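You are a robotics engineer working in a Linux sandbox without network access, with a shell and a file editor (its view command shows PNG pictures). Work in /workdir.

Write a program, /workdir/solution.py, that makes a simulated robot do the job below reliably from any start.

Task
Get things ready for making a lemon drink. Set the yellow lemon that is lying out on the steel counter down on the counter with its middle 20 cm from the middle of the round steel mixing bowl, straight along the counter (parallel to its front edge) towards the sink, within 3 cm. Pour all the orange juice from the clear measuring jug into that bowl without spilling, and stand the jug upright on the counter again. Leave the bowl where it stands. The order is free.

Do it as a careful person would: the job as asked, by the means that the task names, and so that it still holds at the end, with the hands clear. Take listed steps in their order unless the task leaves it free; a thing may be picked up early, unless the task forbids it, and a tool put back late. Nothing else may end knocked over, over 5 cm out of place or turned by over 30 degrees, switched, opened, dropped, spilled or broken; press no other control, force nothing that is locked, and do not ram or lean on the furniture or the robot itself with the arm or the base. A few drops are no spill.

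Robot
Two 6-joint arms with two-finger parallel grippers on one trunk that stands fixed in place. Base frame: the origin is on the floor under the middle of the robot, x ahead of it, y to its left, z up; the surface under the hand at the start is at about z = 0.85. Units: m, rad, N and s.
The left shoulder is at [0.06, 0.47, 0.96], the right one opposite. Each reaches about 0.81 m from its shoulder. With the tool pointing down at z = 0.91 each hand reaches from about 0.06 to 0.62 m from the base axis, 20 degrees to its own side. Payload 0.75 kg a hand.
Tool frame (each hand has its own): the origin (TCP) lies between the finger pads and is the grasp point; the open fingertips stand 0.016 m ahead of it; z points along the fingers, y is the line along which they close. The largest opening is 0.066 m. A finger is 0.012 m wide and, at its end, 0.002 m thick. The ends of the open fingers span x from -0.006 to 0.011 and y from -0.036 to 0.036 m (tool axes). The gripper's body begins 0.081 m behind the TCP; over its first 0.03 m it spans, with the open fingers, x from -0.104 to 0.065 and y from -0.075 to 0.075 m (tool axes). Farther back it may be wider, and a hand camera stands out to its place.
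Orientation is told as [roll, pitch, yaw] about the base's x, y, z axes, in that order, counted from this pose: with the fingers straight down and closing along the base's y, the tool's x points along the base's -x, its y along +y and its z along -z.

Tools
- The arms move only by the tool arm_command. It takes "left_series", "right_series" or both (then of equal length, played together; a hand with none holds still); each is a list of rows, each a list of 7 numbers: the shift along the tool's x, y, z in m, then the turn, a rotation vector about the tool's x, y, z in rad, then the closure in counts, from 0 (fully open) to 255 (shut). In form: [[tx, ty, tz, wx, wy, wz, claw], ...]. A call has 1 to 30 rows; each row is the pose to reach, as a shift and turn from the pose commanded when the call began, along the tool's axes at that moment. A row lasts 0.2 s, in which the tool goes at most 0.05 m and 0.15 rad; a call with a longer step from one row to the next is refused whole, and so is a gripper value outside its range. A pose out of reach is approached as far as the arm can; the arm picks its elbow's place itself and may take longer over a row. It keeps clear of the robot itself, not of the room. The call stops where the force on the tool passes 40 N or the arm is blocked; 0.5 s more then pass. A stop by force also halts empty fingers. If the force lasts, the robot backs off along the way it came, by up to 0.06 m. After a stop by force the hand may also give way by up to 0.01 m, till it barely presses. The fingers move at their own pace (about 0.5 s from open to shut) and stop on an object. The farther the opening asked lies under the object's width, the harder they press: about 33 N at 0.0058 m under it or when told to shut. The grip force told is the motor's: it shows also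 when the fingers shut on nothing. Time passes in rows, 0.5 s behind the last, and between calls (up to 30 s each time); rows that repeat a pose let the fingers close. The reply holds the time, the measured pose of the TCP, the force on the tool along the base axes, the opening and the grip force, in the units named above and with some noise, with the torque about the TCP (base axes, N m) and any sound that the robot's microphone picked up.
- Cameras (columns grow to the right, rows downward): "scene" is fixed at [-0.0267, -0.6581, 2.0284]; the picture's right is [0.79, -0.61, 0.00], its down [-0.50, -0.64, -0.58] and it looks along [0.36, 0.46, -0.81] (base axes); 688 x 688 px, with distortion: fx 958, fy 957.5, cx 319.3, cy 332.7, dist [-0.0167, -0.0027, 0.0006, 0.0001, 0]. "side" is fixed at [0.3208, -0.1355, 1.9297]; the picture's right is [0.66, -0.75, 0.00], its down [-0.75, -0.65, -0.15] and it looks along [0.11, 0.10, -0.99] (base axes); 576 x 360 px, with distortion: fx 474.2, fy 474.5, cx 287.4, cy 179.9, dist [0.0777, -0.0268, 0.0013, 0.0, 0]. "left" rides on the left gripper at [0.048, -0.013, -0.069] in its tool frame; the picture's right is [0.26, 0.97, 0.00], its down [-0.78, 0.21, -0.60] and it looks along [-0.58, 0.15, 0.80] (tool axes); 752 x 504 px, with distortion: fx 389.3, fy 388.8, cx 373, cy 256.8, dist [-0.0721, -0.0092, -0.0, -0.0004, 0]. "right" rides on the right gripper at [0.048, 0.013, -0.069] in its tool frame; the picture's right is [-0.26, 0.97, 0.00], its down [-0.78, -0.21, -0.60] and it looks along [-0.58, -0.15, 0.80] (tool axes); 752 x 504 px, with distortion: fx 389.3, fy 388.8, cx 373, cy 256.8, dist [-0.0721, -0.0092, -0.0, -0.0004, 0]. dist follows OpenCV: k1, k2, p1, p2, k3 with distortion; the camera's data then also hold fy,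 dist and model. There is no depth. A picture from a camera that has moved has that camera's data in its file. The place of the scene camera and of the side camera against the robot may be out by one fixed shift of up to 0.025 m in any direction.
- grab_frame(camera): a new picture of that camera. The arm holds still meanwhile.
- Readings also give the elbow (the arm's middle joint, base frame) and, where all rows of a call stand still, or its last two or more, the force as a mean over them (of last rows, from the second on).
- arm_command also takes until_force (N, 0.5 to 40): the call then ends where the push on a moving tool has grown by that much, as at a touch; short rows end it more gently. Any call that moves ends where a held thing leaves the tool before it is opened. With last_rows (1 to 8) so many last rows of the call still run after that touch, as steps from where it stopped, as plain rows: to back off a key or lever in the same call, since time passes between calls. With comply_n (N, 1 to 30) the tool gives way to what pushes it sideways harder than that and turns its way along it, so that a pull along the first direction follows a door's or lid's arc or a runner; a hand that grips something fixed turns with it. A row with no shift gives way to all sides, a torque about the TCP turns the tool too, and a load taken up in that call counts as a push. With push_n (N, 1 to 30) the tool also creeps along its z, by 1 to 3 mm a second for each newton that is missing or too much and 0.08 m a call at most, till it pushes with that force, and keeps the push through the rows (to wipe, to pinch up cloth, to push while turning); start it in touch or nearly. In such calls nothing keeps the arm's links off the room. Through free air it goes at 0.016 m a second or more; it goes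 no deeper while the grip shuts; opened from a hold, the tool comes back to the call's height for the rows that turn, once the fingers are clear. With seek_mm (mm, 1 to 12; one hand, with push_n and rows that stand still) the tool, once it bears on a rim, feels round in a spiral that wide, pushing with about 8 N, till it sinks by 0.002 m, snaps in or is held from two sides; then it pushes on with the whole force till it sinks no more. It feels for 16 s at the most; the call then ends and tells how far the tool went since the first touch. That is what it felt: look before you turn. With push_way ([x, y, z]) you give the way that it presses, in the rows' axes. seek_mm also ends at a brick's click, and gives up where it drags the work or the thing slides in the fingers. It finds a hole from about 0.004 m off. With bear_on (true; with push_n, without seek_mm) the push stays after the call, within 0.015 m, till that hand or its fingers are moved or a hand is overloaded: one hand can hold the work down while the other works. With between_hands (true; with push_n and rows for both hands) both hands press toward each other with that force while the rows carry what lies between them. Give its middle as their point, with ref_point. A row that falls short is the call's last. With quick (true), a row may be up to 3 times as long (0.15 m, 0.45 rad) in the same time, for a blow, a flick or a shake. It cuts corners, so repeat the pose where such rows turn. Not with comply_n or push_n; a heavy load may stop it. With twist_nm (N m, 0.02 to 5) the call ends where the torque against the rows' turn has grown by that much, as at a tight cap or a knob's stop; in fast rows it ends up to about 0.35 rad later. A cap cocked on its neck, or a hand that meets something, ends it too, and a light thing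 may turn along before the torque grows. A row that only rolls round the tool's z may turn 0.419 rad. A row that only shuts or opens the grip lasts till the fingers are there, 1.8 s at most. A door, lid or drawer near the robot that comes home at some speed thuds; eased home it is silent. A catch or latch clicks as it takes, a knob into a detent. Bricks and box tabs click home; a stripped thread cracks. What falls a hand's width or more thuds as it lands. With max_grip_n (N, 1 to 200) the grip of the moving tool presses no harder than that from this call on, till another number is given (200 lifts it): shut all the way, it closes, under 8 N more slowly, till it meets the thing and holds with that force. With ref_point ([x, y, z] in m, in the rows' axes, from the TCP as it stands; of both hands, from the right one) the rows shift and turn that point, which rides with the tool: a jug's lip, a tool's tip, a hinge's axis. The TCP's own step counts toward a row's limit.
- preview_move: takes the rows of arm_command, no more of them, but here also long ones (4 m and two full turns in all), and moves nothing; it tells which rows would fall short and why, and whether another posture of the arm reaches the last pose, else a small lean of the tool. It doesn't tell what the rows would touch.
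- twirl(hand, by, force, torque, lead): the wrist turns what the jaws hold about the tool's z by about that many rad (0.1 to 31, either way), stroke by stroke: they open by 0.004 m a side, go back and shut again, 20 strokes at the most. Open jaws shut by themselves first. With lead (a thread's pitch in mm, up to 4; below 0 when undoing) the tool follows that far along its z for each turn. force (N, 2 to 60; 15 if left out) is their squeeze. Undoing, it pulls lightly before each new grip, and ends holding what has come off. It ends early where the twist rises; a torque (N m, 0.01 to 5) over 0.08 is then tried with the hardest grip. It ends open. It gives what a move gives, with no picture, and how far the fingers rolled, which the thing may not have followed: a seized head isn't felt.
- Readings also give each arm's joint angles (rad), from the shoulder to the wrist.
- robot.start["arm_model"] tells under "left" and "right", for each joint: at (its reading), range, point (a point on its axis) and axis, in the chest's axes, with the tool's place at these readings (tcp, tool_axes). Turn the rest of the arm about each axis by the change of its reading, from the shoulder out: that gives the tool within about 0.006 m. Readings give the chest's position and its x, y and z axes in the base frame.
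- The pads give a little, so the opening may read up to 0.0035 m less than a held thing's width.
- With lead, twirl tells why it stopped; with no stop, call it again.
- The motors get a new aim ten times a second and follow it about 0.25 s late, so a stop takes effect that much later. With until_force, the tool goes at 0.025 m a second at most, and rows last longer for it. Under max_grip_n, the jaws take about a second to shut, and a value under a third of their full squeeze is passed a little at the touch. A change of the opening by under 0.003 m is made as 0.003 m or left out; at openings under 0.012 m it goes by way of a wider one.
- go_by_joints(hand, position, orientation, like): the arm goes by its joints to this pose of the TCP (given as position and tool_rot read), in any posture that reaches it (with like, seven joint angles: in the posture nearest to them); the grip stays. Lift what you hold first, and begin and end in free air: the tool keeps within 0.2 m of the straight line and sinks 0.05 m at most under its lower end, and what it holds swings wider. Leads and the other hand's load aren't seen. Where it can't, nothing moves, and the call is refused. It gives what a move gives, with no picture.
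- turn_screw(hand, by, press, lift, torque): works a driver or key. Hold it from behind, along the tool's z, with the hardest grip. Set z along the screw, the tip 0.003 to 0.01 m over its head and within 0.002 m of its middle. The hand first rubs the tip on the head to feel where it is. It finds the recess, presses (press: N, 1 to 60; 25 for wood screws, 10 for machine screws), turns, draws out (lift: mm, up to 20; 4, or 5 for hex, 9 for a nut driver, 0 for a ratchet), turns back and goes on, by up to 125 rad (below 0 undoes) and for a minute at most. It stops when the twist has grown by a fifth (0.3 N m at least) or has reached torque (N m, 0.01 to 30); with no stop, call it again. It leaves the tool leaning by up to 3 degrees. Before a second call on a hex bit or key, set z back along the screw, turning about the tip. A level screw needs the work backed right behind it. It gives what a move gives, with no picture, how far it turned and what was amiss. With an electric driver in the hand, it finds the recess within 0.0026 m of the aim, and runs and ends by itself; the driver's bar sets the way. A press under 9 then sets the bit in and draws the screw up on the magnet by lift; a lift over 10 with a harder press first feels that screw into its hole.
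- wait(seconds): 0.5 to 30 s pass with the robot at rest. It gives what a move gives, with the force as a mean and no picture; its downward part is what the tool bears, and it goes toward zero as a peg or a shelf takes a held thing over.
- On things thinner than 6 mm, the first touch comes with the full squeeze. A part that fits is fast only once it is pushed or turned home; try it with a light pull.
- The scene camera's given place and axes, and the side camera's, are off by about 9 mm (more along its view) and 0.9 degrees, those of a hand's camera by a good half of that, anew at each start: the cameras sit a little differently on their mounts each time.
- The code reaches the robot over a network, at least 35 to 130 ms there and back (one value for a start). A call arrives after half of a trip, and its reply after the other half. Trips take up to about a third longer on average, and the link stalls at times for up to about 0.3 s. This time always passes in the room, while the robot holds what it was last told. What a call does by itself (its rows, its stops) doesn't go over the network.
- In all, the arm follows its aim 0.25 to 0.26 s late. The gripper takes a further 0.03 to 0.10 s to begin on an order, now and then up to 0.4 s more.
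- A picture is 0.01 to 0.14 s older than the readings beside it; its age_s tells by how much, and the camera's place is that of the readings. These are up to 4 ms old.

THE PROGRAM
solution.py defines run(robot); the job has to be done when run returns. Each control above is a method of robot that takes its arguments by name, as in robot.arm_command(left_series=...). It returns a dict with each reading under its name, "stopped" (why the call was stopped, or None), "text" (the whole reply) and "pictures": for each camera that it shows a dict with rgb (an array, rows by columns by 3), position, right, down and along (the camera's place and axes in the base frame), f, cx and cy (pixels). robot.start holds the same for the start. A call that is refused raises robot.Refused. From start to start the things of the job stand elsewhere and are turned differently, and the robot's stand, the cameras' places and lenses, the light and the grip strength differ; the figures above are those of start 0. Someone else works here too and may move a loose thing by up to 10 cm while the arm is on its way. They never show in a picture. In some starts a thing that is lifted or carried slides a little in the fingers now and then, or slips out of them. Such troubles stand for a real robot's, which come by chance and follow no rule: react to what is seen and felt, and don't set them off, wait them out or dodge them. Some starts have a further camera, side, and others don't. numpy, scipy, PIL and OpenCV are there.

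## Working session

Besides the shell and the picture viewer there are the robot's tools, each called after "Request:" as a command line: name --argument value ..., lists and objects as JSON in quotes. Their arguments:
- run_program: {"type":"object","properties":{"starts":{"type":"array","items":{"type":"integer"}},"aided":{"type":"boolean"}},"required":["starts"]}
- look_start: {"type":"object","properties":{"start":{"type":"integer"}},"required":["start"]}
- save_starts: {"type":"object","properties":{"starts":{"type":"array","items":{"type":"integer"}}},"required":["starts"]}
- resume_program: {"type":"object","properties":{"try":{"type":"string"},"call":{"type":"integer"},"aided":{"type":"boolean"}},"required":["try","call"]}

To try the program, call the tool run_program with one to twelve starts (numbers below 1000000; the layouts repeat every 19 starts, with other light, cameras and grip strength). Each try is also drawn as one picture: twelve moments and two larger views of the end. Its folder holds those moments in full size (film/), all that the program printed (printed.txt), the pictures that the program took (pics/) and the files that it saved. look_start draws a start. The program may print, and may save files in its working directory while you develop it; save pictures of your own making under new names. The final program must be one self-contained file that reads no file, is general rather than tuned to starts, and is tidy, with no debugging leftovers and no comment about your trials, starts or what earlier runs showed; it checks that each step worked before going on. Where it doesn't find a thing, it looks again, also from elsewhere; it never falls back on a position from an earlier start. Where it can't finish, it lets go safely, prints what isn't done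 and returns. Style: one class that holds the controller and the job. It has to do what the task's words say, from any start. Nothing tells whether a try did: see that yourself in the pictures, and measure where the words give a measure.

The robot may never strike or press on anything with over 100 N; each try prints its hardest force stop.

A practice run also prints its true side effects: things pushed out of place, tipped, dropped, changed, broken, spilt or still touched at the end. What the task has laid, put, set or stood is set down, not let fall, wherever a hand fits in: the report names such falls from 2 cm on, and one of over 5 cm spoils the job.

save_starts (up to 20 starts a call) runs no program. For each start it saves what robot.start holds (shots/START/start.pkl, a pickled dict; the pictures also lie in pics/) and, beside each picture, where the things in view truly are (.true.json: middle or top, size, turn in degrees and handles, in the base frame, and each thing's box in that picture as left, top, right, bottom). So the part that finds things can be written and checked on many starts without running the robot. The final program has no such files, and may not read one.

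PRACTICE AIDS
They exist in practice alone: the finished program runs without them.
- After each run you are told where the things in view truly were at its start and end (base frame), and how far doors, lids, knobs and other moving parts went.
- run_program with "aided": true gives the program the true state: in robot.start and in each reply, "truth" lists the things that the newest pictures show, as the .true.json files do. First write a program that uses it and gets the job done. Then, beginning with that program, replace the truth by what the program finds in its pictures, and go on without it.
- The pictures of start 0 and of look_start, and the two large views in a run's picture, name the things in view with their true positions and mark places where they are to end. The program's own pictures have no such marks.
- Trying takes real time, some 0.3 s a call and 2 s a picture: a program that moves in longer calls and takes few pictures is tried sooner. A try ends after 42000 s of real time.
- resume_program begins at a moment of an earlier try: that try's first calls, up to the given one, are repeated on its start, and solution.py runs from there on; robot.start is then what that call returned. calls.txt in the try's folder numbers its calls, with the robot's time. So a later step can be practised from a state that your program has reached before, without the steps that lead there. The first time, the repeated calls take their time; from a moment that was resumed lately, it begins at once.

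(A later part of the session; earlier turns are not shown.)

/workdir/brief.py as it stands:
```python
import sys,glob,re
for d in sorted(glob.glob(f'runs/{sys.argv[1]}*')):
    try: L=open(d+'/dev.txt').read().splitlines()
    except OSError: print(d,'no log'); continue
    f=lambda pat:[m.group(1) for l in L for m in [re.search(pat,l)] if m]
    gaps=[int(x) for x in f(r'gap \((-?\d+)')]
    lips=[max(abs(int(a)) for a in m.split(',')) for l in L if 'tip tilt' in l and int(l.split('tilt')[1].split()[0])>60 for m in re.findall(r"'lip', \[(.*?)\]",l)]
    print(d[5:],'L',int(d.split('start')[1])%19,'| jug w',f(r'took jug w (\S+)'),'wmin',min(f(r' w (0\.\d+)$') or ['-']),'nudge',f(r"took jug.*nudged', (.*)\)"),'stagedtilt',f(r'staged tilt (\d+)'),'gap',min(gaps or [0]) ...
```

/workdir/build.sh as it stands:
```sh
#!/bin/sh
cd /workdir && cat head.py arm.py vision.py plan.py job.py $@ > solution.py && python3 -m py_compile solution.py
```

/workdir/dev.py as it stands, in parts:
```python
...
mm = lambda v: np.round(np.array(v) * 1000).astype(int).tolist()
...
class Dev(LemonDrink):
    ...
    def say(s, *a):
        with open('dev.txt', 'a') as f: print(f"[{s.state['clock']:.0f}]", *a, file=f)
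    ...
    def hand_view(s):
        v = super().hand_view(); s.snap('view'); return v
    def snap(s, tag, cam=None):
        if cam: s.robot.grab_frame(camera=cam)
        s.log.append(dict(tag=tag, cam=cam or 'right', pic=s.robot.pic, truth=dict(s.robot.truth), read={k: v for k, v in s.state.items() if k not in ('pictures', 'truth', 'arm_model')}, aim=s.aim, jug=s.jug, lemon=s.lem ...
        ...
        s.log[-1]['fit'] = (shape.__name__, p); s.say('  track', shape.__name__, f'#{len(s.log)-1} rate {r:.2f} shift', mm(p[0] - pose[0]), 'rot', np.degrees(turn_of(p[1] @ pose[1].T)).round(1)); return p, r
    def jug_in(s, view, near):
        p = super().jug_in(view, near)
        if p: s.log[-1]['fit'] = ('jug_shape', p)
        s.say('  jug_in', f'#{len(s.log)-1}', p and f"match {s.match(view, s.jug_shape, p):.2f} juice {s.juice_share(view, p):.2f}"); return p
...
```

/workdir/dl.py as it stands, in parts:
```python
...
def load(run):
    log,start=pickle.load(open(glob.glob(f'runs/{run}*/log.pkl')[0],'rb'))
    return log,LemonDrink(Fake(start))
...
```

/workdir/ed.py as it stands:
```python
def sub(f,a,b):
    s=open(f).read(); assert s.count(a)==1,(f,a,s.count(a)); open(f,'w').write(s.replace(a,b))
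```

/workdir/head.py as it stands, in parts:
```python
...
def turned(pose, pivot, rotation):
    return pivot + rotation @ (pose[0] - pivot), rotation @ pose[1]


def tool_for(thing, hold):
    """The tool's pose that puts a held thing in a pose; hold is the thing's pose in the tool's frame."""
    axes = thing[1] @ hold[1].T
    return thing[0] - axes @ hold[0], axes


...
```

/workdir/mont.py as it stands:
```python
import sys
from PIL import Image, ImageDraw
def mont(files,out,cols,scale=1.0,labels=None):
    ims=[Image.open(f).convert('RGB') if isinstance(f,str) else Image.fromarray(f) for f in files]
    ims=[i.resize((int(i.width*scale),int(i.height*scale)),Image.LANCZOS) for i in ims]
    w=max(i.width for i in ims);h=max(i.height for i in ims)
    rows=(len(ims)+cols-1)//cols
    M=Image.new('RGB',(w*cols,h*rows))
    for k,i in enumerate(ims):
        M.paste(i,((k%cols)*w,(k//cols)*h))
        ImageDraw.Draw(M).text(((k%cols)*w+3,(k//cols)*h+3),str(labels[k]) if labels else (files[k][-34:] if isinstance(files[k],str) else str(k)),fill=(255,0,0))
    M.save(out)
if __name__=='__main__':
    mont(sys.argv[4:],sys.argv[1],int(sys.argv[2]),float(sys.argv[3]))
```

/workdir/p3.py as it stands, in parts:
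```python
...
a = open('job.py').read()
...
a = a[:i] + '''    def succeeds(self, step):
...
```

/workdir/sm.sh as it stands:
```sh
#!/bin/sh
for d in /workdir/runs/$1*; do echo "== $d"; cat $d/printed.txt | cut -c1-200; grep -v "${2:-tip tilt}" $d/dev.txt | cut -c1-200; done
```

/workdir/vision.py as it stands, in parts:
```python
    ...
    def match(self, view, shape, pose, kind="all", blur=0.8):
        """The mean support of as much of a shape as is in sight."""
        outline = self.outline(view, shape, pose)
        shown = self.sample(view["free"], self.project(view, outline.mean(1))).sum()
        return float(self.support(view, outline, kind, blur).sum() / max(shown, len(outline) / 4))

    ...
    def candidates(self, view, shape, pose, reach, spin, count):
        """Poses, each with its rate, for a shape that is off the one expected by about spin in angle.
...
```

View /workdir/v/show.png

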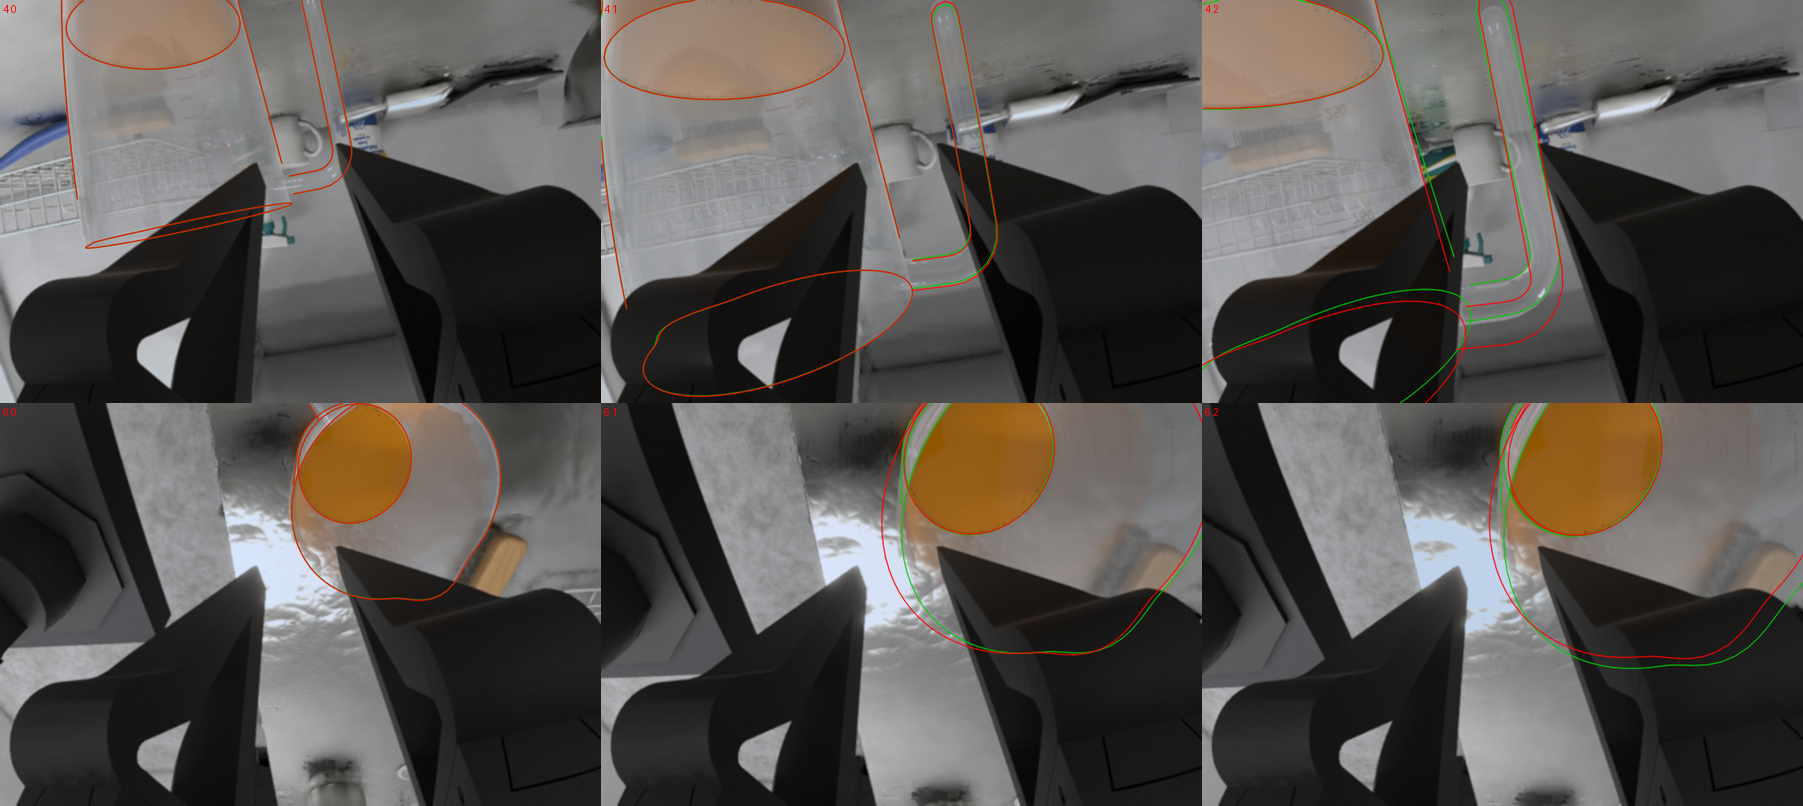

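```bash
cd /workdir && python3 - <<'EOF'
from ed import sub
sub('dev.py','''    def jug_in(s, view, near):''','''    def candidates(s, *a):
        s.last = super().candidates(*a); return s.last
    def grip_guesses(s, guesses, slack, hold, twist):
        g = super().grip_guesses(guesses, slack, hold, twist)
        e = s.log[-1]; tool = s.v['tool']
        p, r = min(s.last, key=lambda a: np.linalg.norm(tool_for(turned(a[0], tool, twist), hold)[0] - g[0][1]))
        e['fit'] = ('filled_jug_shape', p)
        s.say('  track filled', f"#{len(s.log)-1} rate {s.match(s.v, s.filled_jug_shape, p):.2f} shift(tool)", mm(s.aim[1].T @ (g[0][1] - guesses[0][1])), 'n', len(g)); return g
    def jug_in(s, view, near):''')
sub('dev.py',"v = super().hand_view(); s.snap('view'); return v","s.v = v = super().hand_view(); s.snap('view'); return v")
EOF
./build.sh dev.py
```

```text
(no output)
```

Request:
run_program --starts '[58,60,62,66,67,70,71,73,74,75]' --aided true

```text
start 58: the program ran to its end; ended at 190 s after 99 calls; force stops 0; side effects: none; picture: runs/018_start58/film.png
truly, at the start (base frame, m): lemon middle [0.314, -0.042, 0.878], turned -102.0 degrees; steel counter top top [0.625, -0.33, 0.85], turned -90.0 degrees; printed measuring jug middle [0.323, -0.283, 0.922], turned 72.0 degrees; steel mixing bowl middle [0.471, 0.209, 0.912], turned -90.0 degrees; nail brush middle [0.543, -0.4, 0.867], turned -102.0 degrees; dish brush middle [0.553, -0.59, 0.87], turned -86.0 degrees; scouring pad middle [0.6, 0.47, 0.855]
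truly, at the end (base frame, m): lemon middle [0.478, 0.01, 0.878], turned -133.0 degrees; steel counter top top [0.625, -0.33, 0.85], turned -90.0 degrees; printed measuring jug middle [0.322, -0.282, 0.922], turned 71.0 degrees; steel mixing bowl middle [0.471, 0.209, 0.912], turned -90.0 degrees; scouring pad middle [0.6, 0.47, 0.855]
truly, parts that move: kitchen scale tare button slides from 0 (shut) to 2 (open) mm: -0 at the start, -0 to -0 on the way, -0 at the end; fridge power switch turns from -9 (shut) to 9 (open) degrees: 9 at the start, 9 to 9 on the way, 9 at the end; fridge thermostat dial turns from -60 (shut) to 60 (open) degrees: 0 at the start, 0 to 0 on the way, 0 at the end; first fridge door turns from 0 (shut) to 105 (open) degrees: 0 at the start, 0 to 0 on the way, 0 at the end

start 60: the program ran to its end; ended at 184 s after 103 calls; force stops 0; side effects: none; picture: runs/018_start60/film.png
truly, at the start (base frame, m): lemon middle [0.329, -0.076, 0.878], turned -178.0 degrees; steel counter top top [0.625, -0.38, 0.85], turned -90.0 degrees; printed measuring jug middle [0.454, -0.226, 0.922], turned -79.0 degrees; steel mixing bowl middle [0.473, 0.159, 0.912], turned -90.0 degrees; nail brush middle [0.56, -0.45, 0.867], turned -102.0 degrees; scouring pad middle [0.6, 0.42, 0.855]; dish brush middle [0.57, -0.64, 0.87], turned -86.0 degrees
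truly, at the end (base frame, m): lemon middle [0.475, -0.038, 0.878], turned -136.0 degrees; steel counter top top [0.625, -0.38, 0.85], turned -90.0 degrees; printed measuring jug middle [0.403, -0.255, 0.922], turned -78.0 degrees; steel mixing bowl middle [0.473, 0.159, 0.912], turned -90.0 degrees; scouring pad middle [0.6, 0.42, 0.855]
truly, parts that move: kitchen scale tare button slides from 0 (shut) to 2 (open) mm: -0 at the start, -0 to -0 on the way, -0 at the end; fridge power switch turns from -9 (shut) to 9 (open) degrees: 9 at the start, 9 to 9 on the way, 9 at the end; fridge thermostat dial turns from -60 (shut) to 60 (open) degrees: 0 at the start, 0 to 0 on the way, 0 at the end; first fridge door turns from 0 (shut) to 105 (open) degrees: 0 at the start, 0 to 0 on the way, 0 at the end

start 62: the program ran to its end; ended at 203 s after 113 calls; force stops 0; side effects: spilled 7 ml or g; something was spilt; picture: runs/018_start62/film.png
truly, at the start (base frame, m): lemon middle [0.318, 0.014, 0.878], turned 171.0 degrees; steel counter top top [0.625, -0.28, 0.85], turned -90.0 degrees; printed measuring jug middle [0.38, -0.196, 0.922], turned 86.0 degrees; steel mixing bowl middle [0.473, 0.23, 0.912], turned -90.0 degrees; nail brush middle [0.56, -0.35, 0.867], turned -102.0 degrees; dish brush middle [0.57, -0.54, 0.87], turned -86.0 degrees; scouring pad middle [0.6, 0.52, 0.855]
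truly, at the end (base frame, m): lemon middle [0.481, 0.032, 0.878], turned -132.0 degrees; steel counter top top [0.625, -0.28, 0.85], turned -90.0 degrees; printed measuring jug middle [0.367, -0.201, 0.922], turned 100.0 degrees; steel mixing bowl middle [0.473, 0.23, 0.912], turned -90.0 degrees; scouring pad middle [0.6, 0.52, 0.855]
truly, parts that move: fridge power switch turns from -9 (shut) to 9 (open) degrees: 9 at the start, 9 to 9 on the way, 9 at the end; fridge thermostat dial turns from -60 (shut) to 60 (open) degrees: 0 at the start, 0 to 0 on the way, 0 at the end; first fridge door turns from 0 (shut) to 105 (open) degrees: 0 at the start, 0 to 0 on the way, 0 at the end; kitchen scale tare button slides from 0 (shut) to 2 (open) mm: -0 at the start, -0 to -0 on the way, -0 at the end

start 66: the program ran to its end; ended at 60 s after 35 calls; force stops 0; side effects: none; picture: runs/018_start66/film.png
truly, at the start (base frame, m): lemon middle [0.436, -0.022, 0.878], turned -126.0 degrees; steel counter top top [0.675, -0.33, 0.85], turned -90.0 degrees; printed measuring jug middle [0.552, -0.202, 0.922], turned 60.0 degrees; steel mixing bowl middle [0.537, 0.207, 0.912], turned -90.0 degrees; nail brush middle [0.618, -0.4, 0.867], turned -102.0 degrees
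truly, at the end (base frame, m): lemon middle [0.537, 0.012, 0.878], turned -137.0 degrees; steel counter top top [0.675, -0.33, 0.85], turned -90.0 degrees; printed measuring jug middle [0.552, -0.202, 0.922], turned 60.0 degrees; steel mixing bowl middle [0.537, 0.207, 0.912], turned -90.0 degrees
truly, parts that move: fridge power switch turns from -9 (shut) to 9 (open) degrees: 9 at the start, 9 to 9 on the way, 9 at the end; fridge thermostat dial turns from -60 (shut) to 60 (open) degrees: 0 at the start, 0 to 0 on the way, 0 at the end; first fridge door turns from 0 (shut) to 105 (open) degrees: 0 at the start, 0 to 0 on the way, 0 at the end; kitchen scale tare button slides from 0 (shut) to 2 (open) mm: -0 at the start, -0 to -0 on the way, -0 at the end

start 67: the program ran to its end; ended at 190 s after 103 calls; force stops 0; side effects: spilled 15 ml or g; something was spilt; picture: runs/018_start67/film.png
truly, at the start (base frame, m): lemon middle [0.337, -0.041, 0.878], turned -166.0 degrees; steel counter top top [0.625, -0.33, 0.85], turned -90.0 degrees; printed measuring jug middle [0.334, -0.268, 0.922], turned -59.0 degrees; steel mixing bowl middle [0.485, 0.189, 0.912], turned -90.0 degrees; nail brush middle [0.56, -0.4, 0.867], turned -102.0 degrees; dish brush middle [0.57, -0.59, 0.87], turned -86.0 degrees; scouring pad middle [0.6, 0.47, 0.855]
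truly, at the end (base frame, m): lemon middle [0.488, -0.017, 0.878], turned -139.0 degrees; steel counter top top [0.625, -0.33, 0.85], turned -90.0 degrees; printed measuring jug middle [0.374, -0.306, 0.922], turned -26.0 degrees; steel mixing bowl middle [0.485, 0.189, 0.912], turned -90.0 degrees; scouring pad middle [0.6, 0.47, 0.855]
truly, parts that move: kitchen scale tare button slides from 0 (shut) to 2 (open) mm: -0 at the start, -0 to -0 on the way, -0 at the end; fridge power switch turns from -9 (shut) to 9 (open) degrees: 9 at the start, 9 to 9 on the way, 9 at the end; fridge thermostat dial turns from -60 (shut) to 60 (open) degrees: 0 at the start, 0 to 0 on the way, 0 at the end; first fridge door turns from 0 (shut) to 105 (open) degrees: 0 at the start, 0 to 0 on the way, 0 at the end

start 70: the program ran to its end; ended at 241 s after 134 calls; force stops 0; side effects: none; picture: runs/018_start70/film.png
truly, at the start (base frame, m): lemon middle [0.392, -0.129, 0.878], turned -69.0 degrees; steel counter top top [0.625, -0.43, 0.85], turned -90.0 degrees; printed measuring jug middle [0.492, -0.309, 0.922], turned -71.0 degrees; steel mixing bowl middle [0.466, 0.1, 0.912], turned -90.0 degrees; scouring pad middle [0.6, 0.37, 0.855]
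truly, at the end (base frame, m): lemon middle [0.471, -0.095, 0.878], turned -132.0 degrees; steel counter top top [0.625, -0.43, 0.85], turned -90.0 degrees; printed measuring jug middle [0.463, -0.332, 0.922], turned -52.0 degrees; steel mixing bowl middle [0.466, 0.1, 0.912], turned -90.0 degrees; scouring pad middle [0.6, 0.37, 0.855]
truly, parts that move: kitchen scale tare button slides from 0 (shut) to 2 (open) mm: -0 at the start, -0 to -0 on the way, -0 at the end

start 71: the program ran to its end; ended at 333 s after 175 calls; force stops 0; side effects: none; picture: runs/018_start71/film.png
truly, at the start (base frame, m): lemon middle [0.435, -0.147, 0.878], turned -115.0 degrees; steel counter top top [0.675, -0.43, 0.85], turned -90.0 degrees; printed measuring jug middle [0.422, -0.371, 0.922], turned 122.0 degrees; steel mixing bowl middle [0.506, 0.096, 0.912], turned -90.0 degrees
truly, at the end (base frame, m): lemon middle [0.511, -0.105, 0.879], turned -143.0 degrees; steel counter top top [0.675, -0.43, 0.85], turned -90.0 degrees; printed measuring jug middle [0.419, -0.374, 0.922], turned 149.0 degrees; steel mixing bowl middle [0.506, 0.096, 0.912], turned -90.0 degrees
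truly, parts that move: fridge power switch turns from -9 (shut) to 9 (open) degrees: 9 at the start, 9 to 9 on the way, 9 at the end; kitchen scale tare button slides from 0 (shut) to 2 (open) mm: -0 at the start, -0 to -0 on the way, -0 at the end; first fridge door turns from 0 (shut) to 105 (open) degrees: 0 at the start, 0 to 0 on the way, 0 at the end; fridge thermostat dial turns from -60 (shut) to 60 (open) degrees: 0 at the start, 0 to 0 on the way, 0 at the end
pour_juice: the jug stands awkwardly for the wrist

start 73: the program ran to its end; ended at 202 s after 106 calls; force stops 0; side effects: none; picture: runs/018_start73/film.png
truly, at the start (base frame, m): lemon middle [0.439, -0.035, 0.878], turned -61.0 degrees; steel counter top top [0.675, -0.33, 0.85], turned -90.0 degrees; printed measuring jug middle [0.419, -0.177, 0.922], turned 168.0 degrees; steel mixing bowl middle [0.518, 0.207, 0.912], turned -90.0 degrees; nail brush middle [0.626, -0.4, 0.867], turned -102.0 degrees
truly, at the end (base frame, m): lemon middle [0.522, 0.012, 0.878], turned -124.0 degrees; steel counter top top [0.675, -0.33, 0.85], turned -90.0 degrees; printed measuring jug middle [0.445, -0.239, 0.922], turned 168.0 degrees; steel mixing bowl middle [0.518, 0.207, 0.912], turned -90.0 degrees
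truly, parts that move: fridge power switch turns from -9 (shut) to 9 (open) degrees: 9 at the start, 9 to 9 on the way, 9 at the end; kitchen scale tare button slides from 0 (shut) to 2 (open) mm: -0 at the start, -0 to -0 on the way, -0 at the end; fridge thermostat dial turns from -60 (shut) to 60 (open) degrees: 0 at the start, 0 to 0 on the way, 0 at the end; first fridge door turns from 0 (shut) to 105 (open) degrees: 0 at the start, 0 to 0 on the way, 0 at the end

start 74: the program ran to its end; ended at 183 s after 100 calls; force stops 0; side effects: none; picture: runs/018_start74/film.png
truly, at the start (base frame, m): lemon middle [0.389, -0.1, 0.878], turned -90.0 degrees; steel counter top top [0.675, -0.43, 0.85], turned -90.0 degrees; printed measuring jug middle [0.451, -0.426, 0.922], turned -114.0 degrees; steel mixing bowl middle [0.502, 0.101, 0.912], turned -90.0 degrees
truly, at the end (base frame, m): lemon middle [0.502, -0.094, 0.878], turned -132.0 degrees; steel counter top top [0.675, -0.43, 0.85], turned -90.0 degrees; printed measuring jug middle [0.449, -0.425, 0.922], turned -113.0 degrees; steel mixing bowl middle [0.502, 0.101, 0.912], turned -90.0 degrees
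truly, parts that move: kitchen scale tare button slides from 0 (shut) to 2 (open) mm: -0 at the start, -0 to -0 on the way, -0 at the end; fridge power switch turns from -9 (shut) to 9 (open) degrees: 9 at the start, 9 to 9 on the way, 9 at the end; fridge thermostat dial turns from -60 (shut) to 60 (open) degrees: 0 at the start, 0 to 0 on the way, 0 at the end; first fridge door turns from 0 (shut) to 105 (open) degrees: 0 at the start, 0 to 0 on the way, 0 at the end

start 75: the program ran to its end; ended at 215 s after 123 calls; force stops 0; side effects: spilled 6 ml or g; something was spilt; picture: runs/018_start75/film.png
truly, at the start (base frame, m): lemon middle [0.304, -0.05, 0.878], turned -90.0 degrees; steel counter top top [0.625, -0.38, 0.85], turned -90.0 degrees; printed measuring jug middle [0.374, -0.369, 0.922], turned 93.0 degrees; steel mixing bowl middle [0.465, 0.17, 0.912], turned -90.0 degrees; scouring pad middle [0.6, 0.42, 0.855]
truly, at the end (base frame, m): lemon middle [0.466, -0.022, 0.878], turned -131.0 degrees; steel counter top top [0.625, -0.38, 0.85], turned -90.0 degrees; printed measuring jug middle [0.365, -0.376, 0.922], turned 87.0 degrees; steel mixing bowl middle [0.465, 0.17, 0.912], turned -90.0 degrees; scouring pad middle [0.6, 0.42, 0.855]
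truly, parts that move: kitchen scale tare button slides from 0 (shut) to 2 (open) mm: -0 at the start, -0 to -0 on the way, -0 at the end; first fridge door turns from 0 (shut) to 105 (open) degrees: 0 at the start, 0 to 0 on the way, 0 at the end
```

```bash
cd /workdir; python3 brief.py 018; for s in 62 66 67 75; do ./sm.sh 018_start$s zzz; cat runs/018_start$s/w.txt; echo; done
```

```text
018_start58 L 1 | jug w ['0.0089'] wmin 0.0085 nudge ['[1, 2, 0], 0'] stagedtilt ['13'] gap 53 lip 40 downtilt ['1'] | rates 0.27 0.23 | lem ['[1, 1, 1]'] ['[7, 1]'] [] ['fmax 35 cpu 56']
018_start60 L 3 | jug w ['0.0096'] wmin 0.0091 nudge ['[0, 1, 1], 0'] stagedtilt ['7'] gap 51 lip 44 downtilt ['0'] | rates 0.22 0.25 | lem ['[0, 1, 0]'] ['[2, 3]'] [] ['fmax 32 cpu 51']
018_start62 L 5 | jug w ['0.0095'] wmin 0.0092 nudge ['[0, 1, 1], 0'] stagedtilt ['11'] gap 45 lip 63 downtilt ['14'] | rates 0.33 0.34 | lem ['[0, 0, 0]'] ['[8, 2]'] [] ['fmax 30 cpu 54']
018_start66 L 9 | jug w [] wmin - nudge [] stagedtilt [] gap 0 lip 0 downtilt [] | rates - 0.3 | lem ['[0, 1, 1]'] ['[0, 5]'] [] ['fmax 30 cpu 15']
018_start67 L 10 | jug w ['0.0094'] wmin 0.0077 nudge ['[-1, 1, 1], 0'] stagedtilt ['14'] gap 25 lip 34 downtilt ['15'] | rates 0.27 0.28 | lem ['[1, -1, 1]'] ['[3, -6]'] [] ['fmax 36 cpu 49']
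018_start70 L 13 | jug w ['0.004', '0.0106'] wmin 0.0092 nudge ['[-4, -2, 0], 0', '[3, 1, 1], 0'] stagedtilt ['8'] gap 42 lip 47 downtilt ['0', '0'] | rates 0.34 0.19 | lem ['[2, 1, 1]'] ['[5, 5]'] ['TURN JUG for plan_pour'] ['fmax 32 cpu 77']
018_start71 L 14 | jug w ['0.0036', '0.0095'] wmin 0.009 nudge ['[-3, 7, 1], 7', '[0, 0, 1], 0'] stagedtilt ['12'] gap 41 lip 20 downtilt ['0', '0'] | rates 0.33 0.23 | lem ['[0, -7, 2]', '[2, -2, 0]'] ['[5, -1]'] ['FAILED pour_juice', 'TURN JUG for plan_pour'] ['fmax 32 cpu 104']
018_start73 L 16 | jug w ['0.0095'] wmin 0.009 nudge ['[1, 0, 1], 0'] stagedtilt ['6'] gap 47 lip 46 downtilt ['3'] | rates 0.34 0.25 | lem ['[1, 1, 1]'] ['[4, 5]'] [] ['fmax 33 cpu 56']
018_start74 L 17 | jug w ['0.0094'] wmin 0.0091 nudge ['[1, 0, 1], 0'] stagedtilt ['2'] gap 32 lip 9 downtilt ['1'] | rates 0.27 0.34 | lem ['[1, 0, 0]'] ['[0, 5]'] [] ['fmax 31 cpu 49']
018_start75 L 18 | jug w ['0.0094'] wmin 0.0078 nudge ['[2, 0, 1], 0'] stagedtilt ['6'] gap 35 lip 48 downtilt ['12'] | rates 0.27 0.3 | lem ['[-1, 0, 1]'] ['[1, 8]'] [] ['fmax 31 cpu 67']
== /workdir/runs/018_start62
[6]   track bowl_shape #0 rate 0.39 shift [-11, -36, -8] rot [-2.8 -1.8 -1.1]
[6] bowl [0.467 0.237 0.85 ] mount [0, -2, -4] 0.58 shifts {'scene': [-27, -42, 0], 'side': [-12, -3, 0]} ('err', [-6, 7])
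[15]   jug_in #1 match 0.49 juice 0.38
[15] jug [ 0.385 -0.207  0.851] 90 level 0.0255 ('err', [6, 3, 1], 4)
[20]   track filled_jug_shape #2 rate 0.44 shift [1, -7, 6] rot [-2.9 -0.5  0.3]
[30]   track filled #3 rate 0.33 shift(tool) [0, -3, -1] n 12
[43]   track filled #4 rate 0.34 shift(tool) [1, -1, 1] n 12
[55]   track filled #5 rate 0.35 shift(tool) [-1, 0, 2] n 12
[63]   pre-shut jug [0, 0, 0] 0 handle in read tool [4, -1, 4]
[64] took jug w 0.0095 q [-82.  59. 120.] dip 25 twist [2.9 0.5 0. ] ('nudged', [0, 1, 1], 0)
[75]    staged tilt 11 read 0 centre true-read [-3, -1, -19] gap (80, 'lipz', 168, 'lip', [-107, -142]) trail [-1, -4, 31] F 11 w 0.0095
[75] tip span 0.575 bowl [0.467 0.237 0.85 ]
[84]    tip tilt 54 read 52 centre true-read [-16, 2, -8] gap (54, 'lipz', 98, 'lip', [-63, -15]) trail [1, -5, 16] F 6 w 0.0095
[91]    tip tilt 76 read 75 centre true-read [-18, 0, -1] gap (45, 'lipz', 52, 'lip', [-63, -18]) trail [2, -5, 10] F 7 w 0.0095
[98]    tip tilt 100 read 99 centre true-read [-17, 1, 8] gap (55, 'lipz', 42, 'lip', [-61, -20]) trail [1, -5, 13] F 28 w 0.0092
[112]    tip tilt 97 read 97 centre true-read [-17, 1, 6] gap (69, 'lipz', 57, 'lip', [-63, -18]) trail [-8, -10, 37] F 23 w 0.0092
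[118]    tip tilt 40 read 39 centre true-read [-12, -2, -12] gap (63, 'lipz', 147, 'lip', [-67, -36]) trail [-5, -13, 31] F 30 w 0.0092
[120] stand shift [0, 0, 0] 0
[135]   down printed measuring jug [0.378, -0.197, 0.929] tilt 14 foot 0.833 trail [0, -4, 2]
[140]   free [([0.318, 0.014, 0.878], 171.0, 0), ([0.367, -0.201, 0.922], 100.0, 0)]
[144]   jug_in #18 match 0.47 juice 0.00
[144] jug [ 0.375 -0.211  0.85 ] 104 level 0.0 ('err', [5, 3, 1], 4)
[149] lemon [0.306 0.019 0.879] miss {'scene': [-163, -21], 'side': [-160, -15]} ('true miss', [-155, -16], 'tilt', 0)
[149] take lemon bearing -11 dip 55
[159]   lemon_near #19 ([10, -5, 1], 174, 0.4)
[165]   lemon_near #20 ([1, -1, -1], 175, 0.34)
[171]   lemon_near #21 ([-1, 1, 0], 176, 0.4)
[176] took lemon w 0.053 13.8 ('nudged', [0, 0, 0], 'tcp-lemon', [-2, 0, 1])
[190]   down lemon [0.479, 0.033, 0.879] tilt 3 foot 0.848 trail [-3, 0, 0]
[194]   free [([0.481, 0.032, 0.878], -132.0, 0), ([0.367, -0.201, 0.922], 100.0, 0)]
[200] lemon [0.482 0.03  0.879] miss {'scene': [3, -4], 'side': [4, 0]} ('true miss', [8, 2], 'tilt', 0)
[203] END fmax 30 cpu 54
6:66.0 15:66.0 20:66.0 26:27.0 29:27.0 30:27.0 43:27.0 52:27.0 53:27.0 54:27.0 55:27.0 62:27.0 63:27.0 64:9.5 68:9.5 69:9.5 72:9.5 75:9.5 80:9.5 82:9.5 84:9.5 86:9.5 89:9.5 91:9.5 93:9.2 95:9.2 98:9.2 100:9.2 102:9.2 108:9.2 109:9.2 110:9.2 110:9.2 112:9.2 114:9.2 116:9.2 118:9.2 120:9.2 125:9.2 128:9.2 131:9.2 134:11.8 135:11.8 136:26.7 138:26.7 140:65.8 144:65.8 149:65.8 158:65.8 159:65.8 162:65.8 162:65.8 163:65.8 164:65.8 165:65.8 167:65.8 168:65.8 169:65.8 170:65.8 170:65.8 171:65.8 173:65.8 174:65.8 176:53.0 177:53.0 178:53.0 182:53.0 185:52.2 186:51.5 189:51.5 190:51.0 191:66.0 193:66.0 194:66.0 200:66.0 203:66.0 
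== /workdir/runs/018_start66
[7]   track bowl_shape #0 rate 0.39 shift [-5, -8, -5] rot [-2.1 -2.  -1.3]
[7] bowl [0.533 0.213 0.85 ] mount [-2, -5, 6] 0.58 shifts {'scene': [-8, -1, 0], 'side': [-21, 4, 0]} ('err', [-4, 6])
[16]   jug_in #1 match 0.44 juice 0.19
[16] jug [ 0.549 -0.213  0.852] 62 level 0.0 ('err', [4, 1, 2], 2)
[20] lemon [ 0.432 -0.019  0.879] miss {'scene': [-101, -34], 'side': [-100, -31]} ('true miss', [-101, -29], 'tilt', 0)
[20] take lemon bearing 57 dip 55
[28]   lemon_near #2 ([-1, -6, -4], 57, 0.38)
[32]   lemon_near #3 ([0, 2, 0], 58, 0.3)
[34]   lemon_near #4 ([0, 2, 0], 63, 0.35)
[38] took lemon w 0.053 14.6 ('nudged', [0, 1, 1], 'tcp-lemon', [-6, 1, -1])
[47]   down lemon [0.537, 0.012, 0.878] tilt 0 foot 0.85 trail [-2, -2, 0]
[52]   free [([0.537, 0.012, 0.878], -137.0, 0), ([0.552, -0.202, 0.922], 60.0, 0)]
[58] lemon [0.531 0.016 0.879] miss {'scene': [-2, 2], 'side': [0, 4]} ('true miss', [0, 5], 'tilt', 0)
[60] END fmax 30 cpu 15
7:66.0 16:66.0 20:66.0 28:66.0 31:66.0 32:66.0 34:66.0 36:66.0 38:53.0 39:53.0 40:53.0 42:53.0 44:53.0 46:52.9 47:52.6 49:65.6 50:65.6 52:65.6 58:65.6 60:65.6 
== /workdir/runs/018_start67
[7]   track bowl_shape #0 rate 0.39 shift [2, -12, -10] rot [-3.2 -0.4  0.7]
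[7] bowl [0.487 0.192 0.85 ] mount [0, -4, 5] 0.58 shifts {'scene': [7, -9, 0], 'side': [-6, 22, 0]} ('err', [2, 3])
[16]   jug_in #1 match 0.40 juice 0.48
[16] jug [ 0.335 -0.257  0.849] -58 level 0.03 ('err', [8, -1, 0], 1)
[21]   track filled_jug_shape #2 rate 0.42 shift [1, -13, 0] rot [-3.1 -0.6 -1.1]
[34]   track filled #3 rate 0.27 shift(tool) [4, 14, -6] n 8
[45]   track filled #4 rate 0.37 shift(tool) [-8, -5, 4] n 12
[52]   track filled #5 rate 0.35 shift(tool) [0, -3, 2] n 12
[59]   pre-shut jug [0, 0, 0] 0 handle in read tool [6, -2, -2]
[60] took jug w 0.0094 q [ 150.   26. -162.] dip 25 twist [3.1 0.5 0. ] ('nudged', [-1, 1, 1], 0)
[70]    staged tilt 14 read 0 centre true-read [-6, 5, -10] gap (58, 'lipz', 172, 'lip', [-83, -127]) trail [1, 2, 10] F 19 w 0.0091
[70] tip span 0.579 bowl [0.487 0.191 0.85 ]
[79]    tip tilt 46 read 50 centre true-read [-11, -5, -9] gap (25, 'lipz', 110, 'lip', [-5, -31]) trail [-2, -3, 14] F 17 w 0.0082
[86]    tip tilt 70 read 75 centre true-read [-9, -8, -10] gap (27, 'lipz', 50, 'lip', [-6, -34]) trail [-2, -2, 9] F 5 w 0.0082
[92]    tip tilt 92 read 98 centre true-read [-6, -10, -8] gap (53, 'lipz', 37, 'lip', [-7, -30]) trail [-2, -2, 9] F 16 w 0.0077
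[110]    tip tilt 89 read 96 centre true-read [-8, -9, -8] gap (60, 'lipz', 48, 'lip', [-9, -27]) trail [-4, -15, 40] F 24 w 0.0077
[116]    tip tilt 34 read 39 centre true-read [-14, -4, -9] gap (48, 'lipz', 159, 'lip', [-13, -45]) trail [-7, -12, 32] F 31 w 0.0077
[118] stand shift [59, -28, 0] 0
[132]   down printed measuring jug [0.378, -0.304, 0.932] tilt 15 foot 0.843 trail [-1, 1, 0]
[137]   free [([0.337, -0.041, 0.878], -166.0, 0), ([0.374, -0.306, 0.922], -26.0, 0)]
[142]   jug_in #18 match 0.42 juice 0.11
[142] jug [ 0.367 -0.301  0.846] -172 level 0.0 ('err', [5, 0, -3], -146)
[146] lemon [ 0.338 -0.037  0.879] miss {'scene': [-150, -27], 'side': [-149, -31]} ('true miss', [-148, -30], 'tilt', 0)
[146] take lemon bearing 14 dip 55
[155]   lemon_near #19 ([12, -14, -3], 23, 0.5)
[159]   lemon_near #20 ([-8, 1, 2], 21, 0.28)
[161]   lemon_near #21 ([0, 1, 1], 19, 0.38)
[165] took lemon w 0.0523 15.1 ('nudged', [1, -1, 1], 'tcp-lemon', [3, -7, -1])
[177]   down lemon [0.488, -0.018, 0.879] tilt 2 foot 0.849 trail [-1, 0, 0]
[182]   free [([0.488, -0.017, 0.878], -139.0, 0), ([0.374, -0.306, 0.922], -26.0, 0)]
[187] lemon [ 0.492 -0.028  0.879] miss {'scene': [-2, -8], 'side': [4, -9]} ('true miss', [3, -6], 'tilt', 0)
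[190] END fmax 36 cpu 49
7:66.0 16:66.0 21:66.0 28:26.9 34:26.9 34:26.9 44:26.9 45:26.9 52:26.9 59:26.9 60:9.4 64:9.6 65:9.6 69:9.1 70:9.1 74:9.1 76:9.1 79:8.2 81:8.2 83:8.2 86:8.2 88:7.9 90:7.9 92:7.7 95:7.7 97:7.7 98:7.7 104:7.7 105:7.7 106:7.7 106:7.7 107:7.7 108:7.7 110:7.7 112:7.7 114:7.7 116:7.7 118:6.2 123:5.5 126:5.0 129:5.0 131:5.3 132:5.3 134:27.1 136:27.1 137:66.0 142:66.0 146:66.0 155:66.0 158:66.0 159:66.0 161:66.0 163:66.0 165:52.3 166:52.1 167:52.1 171:50.4 172:50.4 174:50.4 176:50.4 177:50.4 179:66.0 181:66.0 182:66.0 187:66.0 190:66.0 
== /workdir/runs/018_start75
[5]   track bowl_shape #0 rate 0.39 shift [-21, 1, -18] rot [-2.4  3.4 -1.3]
[5] bowl [0.47  0.165 0.85 ] mount [4, -2, -4] 0.6 shifts {'scene': [0, 6, 0], 'side': [-3, 24, 0]} ('err', [5, -5])
[13]   jug_in #1 match 0.46 juice 0.49
[13] jug [ 0.377 -0.385  0.849] 94 level 0.0265 ('err', [2, -2, -1], 1)
[17]   track filled_jug_shape #2 rate 0.42 shift [-13, -18, -9] rot [-1.7  3.1 -1.8]
[27]   track filled #3 rate 0.27 shift(tool) [-10, -9, 1] n 11
[42]   track filled #4 rate 0.31 shift(tool) [1, 3, 1] n 10
[53]   track filled #5 rate 0.32 shift(tool) [-2, 2, 2] n 12
[61]   pre-shut jug [1, 0, 1] 0 handle in read tool [6, 17, -6]
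[62] took jug w 0.0094 q [-101.   41.  129.] dip 25 twist [ 1.7 -3.2  0. ] ('nudged', [2, 0, 1], 0)
[73]    staged tilt 6 read 1 centre true-read [-12, 3, -7] gap (62, 'lipz', 189, 'lip', [-106, -126]) trail [1, 2, 7] F 19 w 0.0087
[73] tip span 0.573 bowl [0.47  0.165 0.85 ]
[82]    tip tilt 52 read 51 centre true-read [-18, 4, -11] gap (40, 'lipz', 99, 'lip', [-40, -9]) trail [1, -1, 9] F 19 w 0.0087
[89]    tip tilt 75 read 75 centre true-read [-21, 4, -12] gap (35, 'lipz', 43, 'lip', [-45, -10]) trail [1, -2, 3] F 6 w 0.0083
[96]    tip tilt 99 read 99 centre true-read [-23, 6, -9] gap (54, 'lipz', 27, 'lip', [-48, -9]) trail [1, -2, 6] F 15 w 0.0082
[110]    tip tilt 95 read 96 centre true-read [-22, 1, -10] gap (70, 'lipz', 49, 'lip', [-45, -12]) trail [-8, -8, 30] F 31 w 0.0078
[115]    tip tilt 38 read 39 centre true-read [-13, -2, -9] gap (59, 'lipz', 157, 'lip', [-50, -30]) trail [-5, -10, 27] F 28 w 0.0078
[116] stand shift [0, 0, 0] 0
[131]   down printed measuring jug [0.359, -0.373, 0.93] tilt 12 foot 0.842 trail [2, -1, 0]
[136]   free [([0.304, -0.05, 0.878], -90.0, 0), ([0.365, -0.376, 0.922], 87.0, 0)]
[140]   jug_in #18 None
[148]   jug_in #19 None
[151]   jug_in #20 None
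[154]   jug_in #21 None
[160]   jug_in #22 match 0.42 juice 0.00
[163]   jug_in #23 match 0.44 juice 0.00
[163] jug [ 0.366 -0.39   0.849] 88 level 0.0 ('err', [1, -1, -1], 1)
[167] lemon [ 0.309 -0.057  0.879] miss {'scene': [-159, -23], 'side': [-164, -22]} ('true miss', [-161, -20], 'tilt', 0)
[167] take lemon bearing 87 dip 55
[176]   lemon_near #24 ([-7, 2, 0], 91, 0.42)
[182]   lemon_near #25 ([3, -2, 0], 89, 0.3)
[185]   lemon_near #26 ([2, 0, 0], 88, 0.31)
[193] took lemon w 0.0529 13.0 ('nudged', [-1, 0, 1], 'tcp-lemon', [4, -11, -2])
[202]   down lemon [0.465, -0.023, 0.879] tilt 2 foot 0.849 trail [0, -2, 0]
[207]   free [([0.466, -0.022, 0.878], -131.0, 0), ([0.365, -0.376, 0.922], 87.0, 0)]
[212] lemon [ 0.464 -0.032  0.879] miss {'scene': [-5, 5], 'side': [-4, 6]} ('true miss', [1, 8], 'tilt', 0)
[215] END fmax 31 cpu 67
5:66.0 13:66.0 17:66.0 24:27.0 26:27.0 27:27.0 40:27.0 41:27.0 42:27.0 52:27.0 53:27.0 61:27.0 62:9.4 66:9.7 66:9.7 70:9.7 73:8.7 78:8.7 80:8.7 82:8.7 84:8.5 87:8.5 89:8.3 91:8.3 93:8.2 96:8.2 98:8.2 100:8.2 105:8.2 106:8.2 107:8.2 108:8.2 110:7.8 111:7.8 113:7.8 115:7.8 116:7.8 122:7.8 125:5.4 128:5.4 131:6.0 131:5.6 133:26.5 135:26.5 136:65.5 140:65.5 148:65.5 151:65.5 154:65.5 160:65.5 163:65.5 167:65.5 175:65.5 176:65.5 179:65.5 180:65.5 180:65.5 181:65.5 182:65.5 184:65.5 185:65.5 187:65.5 188:65.5 189:65.5 189:65.5 190:65.5 191:65.5 193:52.9 194:52.9 195:52.9 198:52.9 199:52.9 202:52.9 202:52.9 204:65.8 206:65.8 207:65.8 212:65.8 215:65.8 
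```

View /workdir/runs/018_start62/film.png

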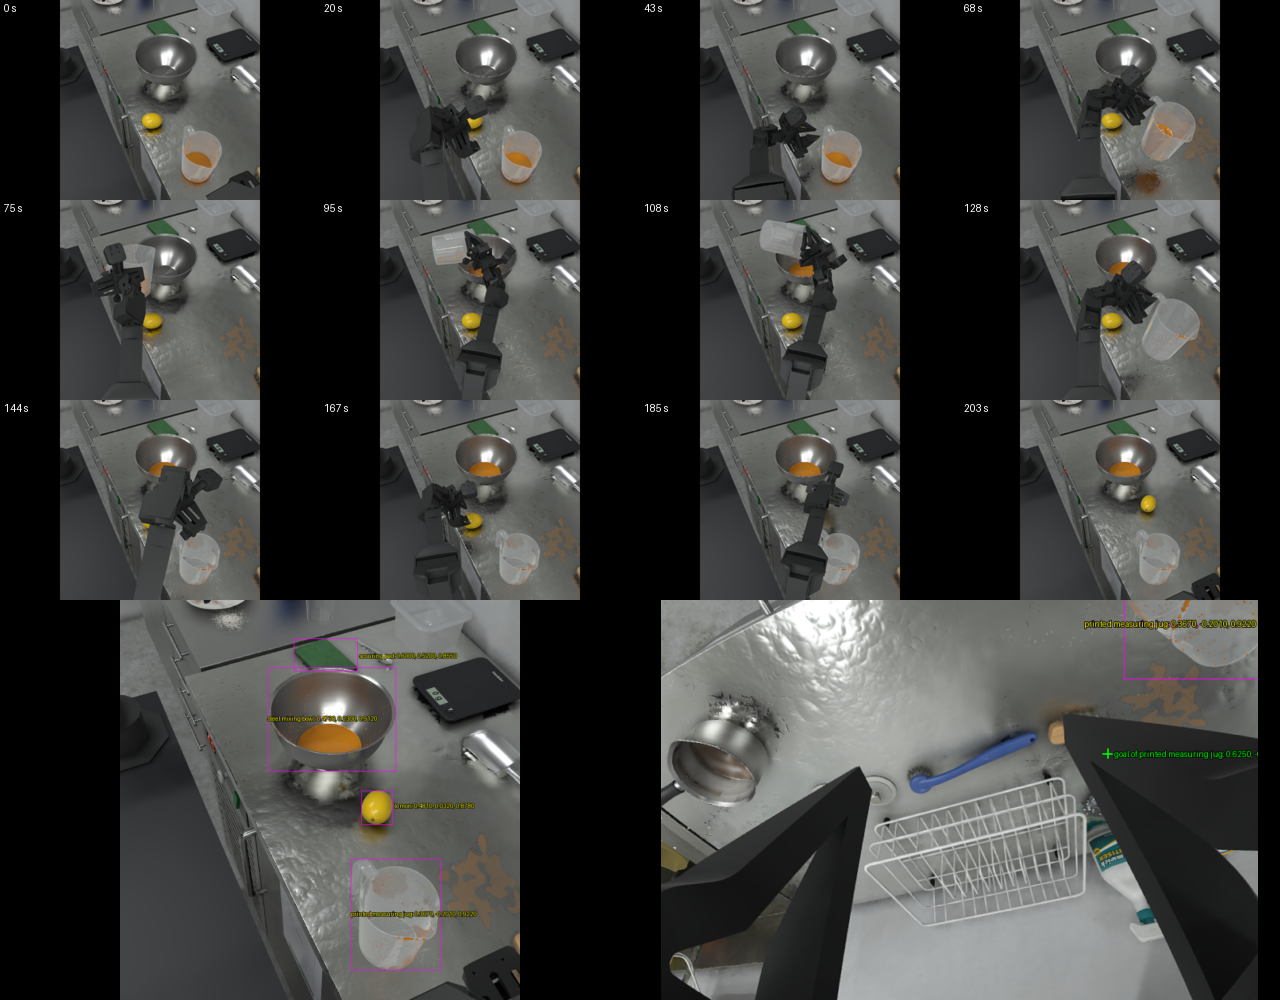

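```bash
cd /workdir && python3 - <<'EOF'
from dl import *
for r in ('018_start62','018_start67','018_start75'):
    log,c=load(r);print(r,[(i,e['tag'],e['cam']) for i,e in enumerate(log)][:20])
EOF
ls runs/018_start62 runs/018_start62/film; tail -3 runs/018_start62/calls.txt
```

```text
018_start62 [(0, 'view', 'right'), (1, 'view', 'right'), (2, 'view', 'right'), (3, 'view', 'right'), (4, 'view', 'right'), (5, 'view', 'right'), (6, 'pre', 'right'), (7, 'shut', 'right'), (8, 'staged', 'side'), (9, 'inhand', 'right'), (10, 'tip', 'side'), (11, 'tip', 'side'), (12, 'tip', 'side'), (13, 'tip', 'side'), (14, 'tip', 'side'), (15, 'inhand2', 'right'), (16, 'down', 'right'), (17, 'free', 'right'), (18, 'view', 'right'), (19, 'view', 'right')]
018_start67 [(0, 'view', 'right'), (1, 'view', 'right'), (2, 'view', 'right'), (3, 'view', 'right'), (4, 'view', 'right'), (5, 'view', 'right'), (6, 'pre', 'right'), (7, 'shut', 'right'), (8, 'staged', 'side'), (9, 'inhand', 'right'), (10, 'tip', 'side'), (11, 'tip', 'side'), (12, 'tip', 'side'), (13, 'tip', 'side'), (14, 'tip', 'side'), (15, 'inhand2', 'right'), (16, 'down', 'right'), (17, 'free', 'right'), (18, 'view', 'right'), (19, 'view', 'right')]
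018_start75 [(0, 'view', 'right'), (1, 'view', 'right'), (2, 'view', 'right'), (3, 'view', 'right'), (4, 'view', 'right'), (5, 'view', 'right'), (6, 'pre', 'right'), (7, 'shut', 'right'), (8, 'staged', 'side'), (9, 'inhand', 'right'), (10, 'tip', 'side'), (11, 'tip', 'side'), (12, 'tip', 'side'), (13, 'tip', 'side'), (14, 'tip', 'side'), (15, 'inhand2', 'right'), (16, 'down', 'right'), (17, 'free', 'right'), (18, 'view', 'right'), (19, 'view', 'right')]
runs/018_start62:
calls.txt
dev.txt
film
film.png
log.pkl
pics
printed.txt
solution.py
w.txt

runs/018_start62/film:
00_0s.png
01_20s.png
02_43s.png
03_68s.png
04_75s.png
05_95s.png
06_108s.png
07_128s.png
08_144s.png
09_167s.png
10_185s.png
11_203s.png
111 200.6 s grab_frame
112 200.8 s grab_frame
113 203.3 s arm_command
```

```bash
cd /workdir && ls runs/018_start67/film runs/018_start75/film; python3 mont.py v/m.png 4 .62 runs/018_start62/film/0[234]* runs/018_start62/film/11* runs/018_start67/film/0[3457]* runs/018_start75/film/0[3457]*; sed -n 20,40p runs/018_start62/calls.txt
```

```text
runs/018_start67/film:
00_0s.png
01_21s.png
02_34s.png
03_59s.png
04_70s.png
05_90s.png
06_103s.png
07_118s.png
08_132s.png
09_155s.png
10_174s.png
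11_190s.png

runs/018_start75/film:
00_0s.png
01_24s.png
02_52s.png
03_73s.png
04_87s.png
05_100s.png
06_117s.png
07_133s.png
08_151s.png
09_176s.png
10_198s.png
11_215s.png
20 61.9 s arm_command
21 62.7 s arm_command
22 62.8 s grab_frame
23 64.2 s arm_command
24 64.3 s grab_frame
25 67.6 s arm_command
26 68.6 s arm_command
27 72.4 s arm_command
28 75.0 s arm_command
29 75.1 s grab_frame
30 75.3 s grab_frame
31 77.2 s grab_frame
32 77.3 s grab_frame
33 79.5 s arm_command
34 81.8 s arm_command
35 83.9 s arm_command
36 84.0 s grab_frame
37 86.4 s arm_command
38 88.7 s arm_command
39 90.9 s arm_command
40 91.0 s grab_frame
```

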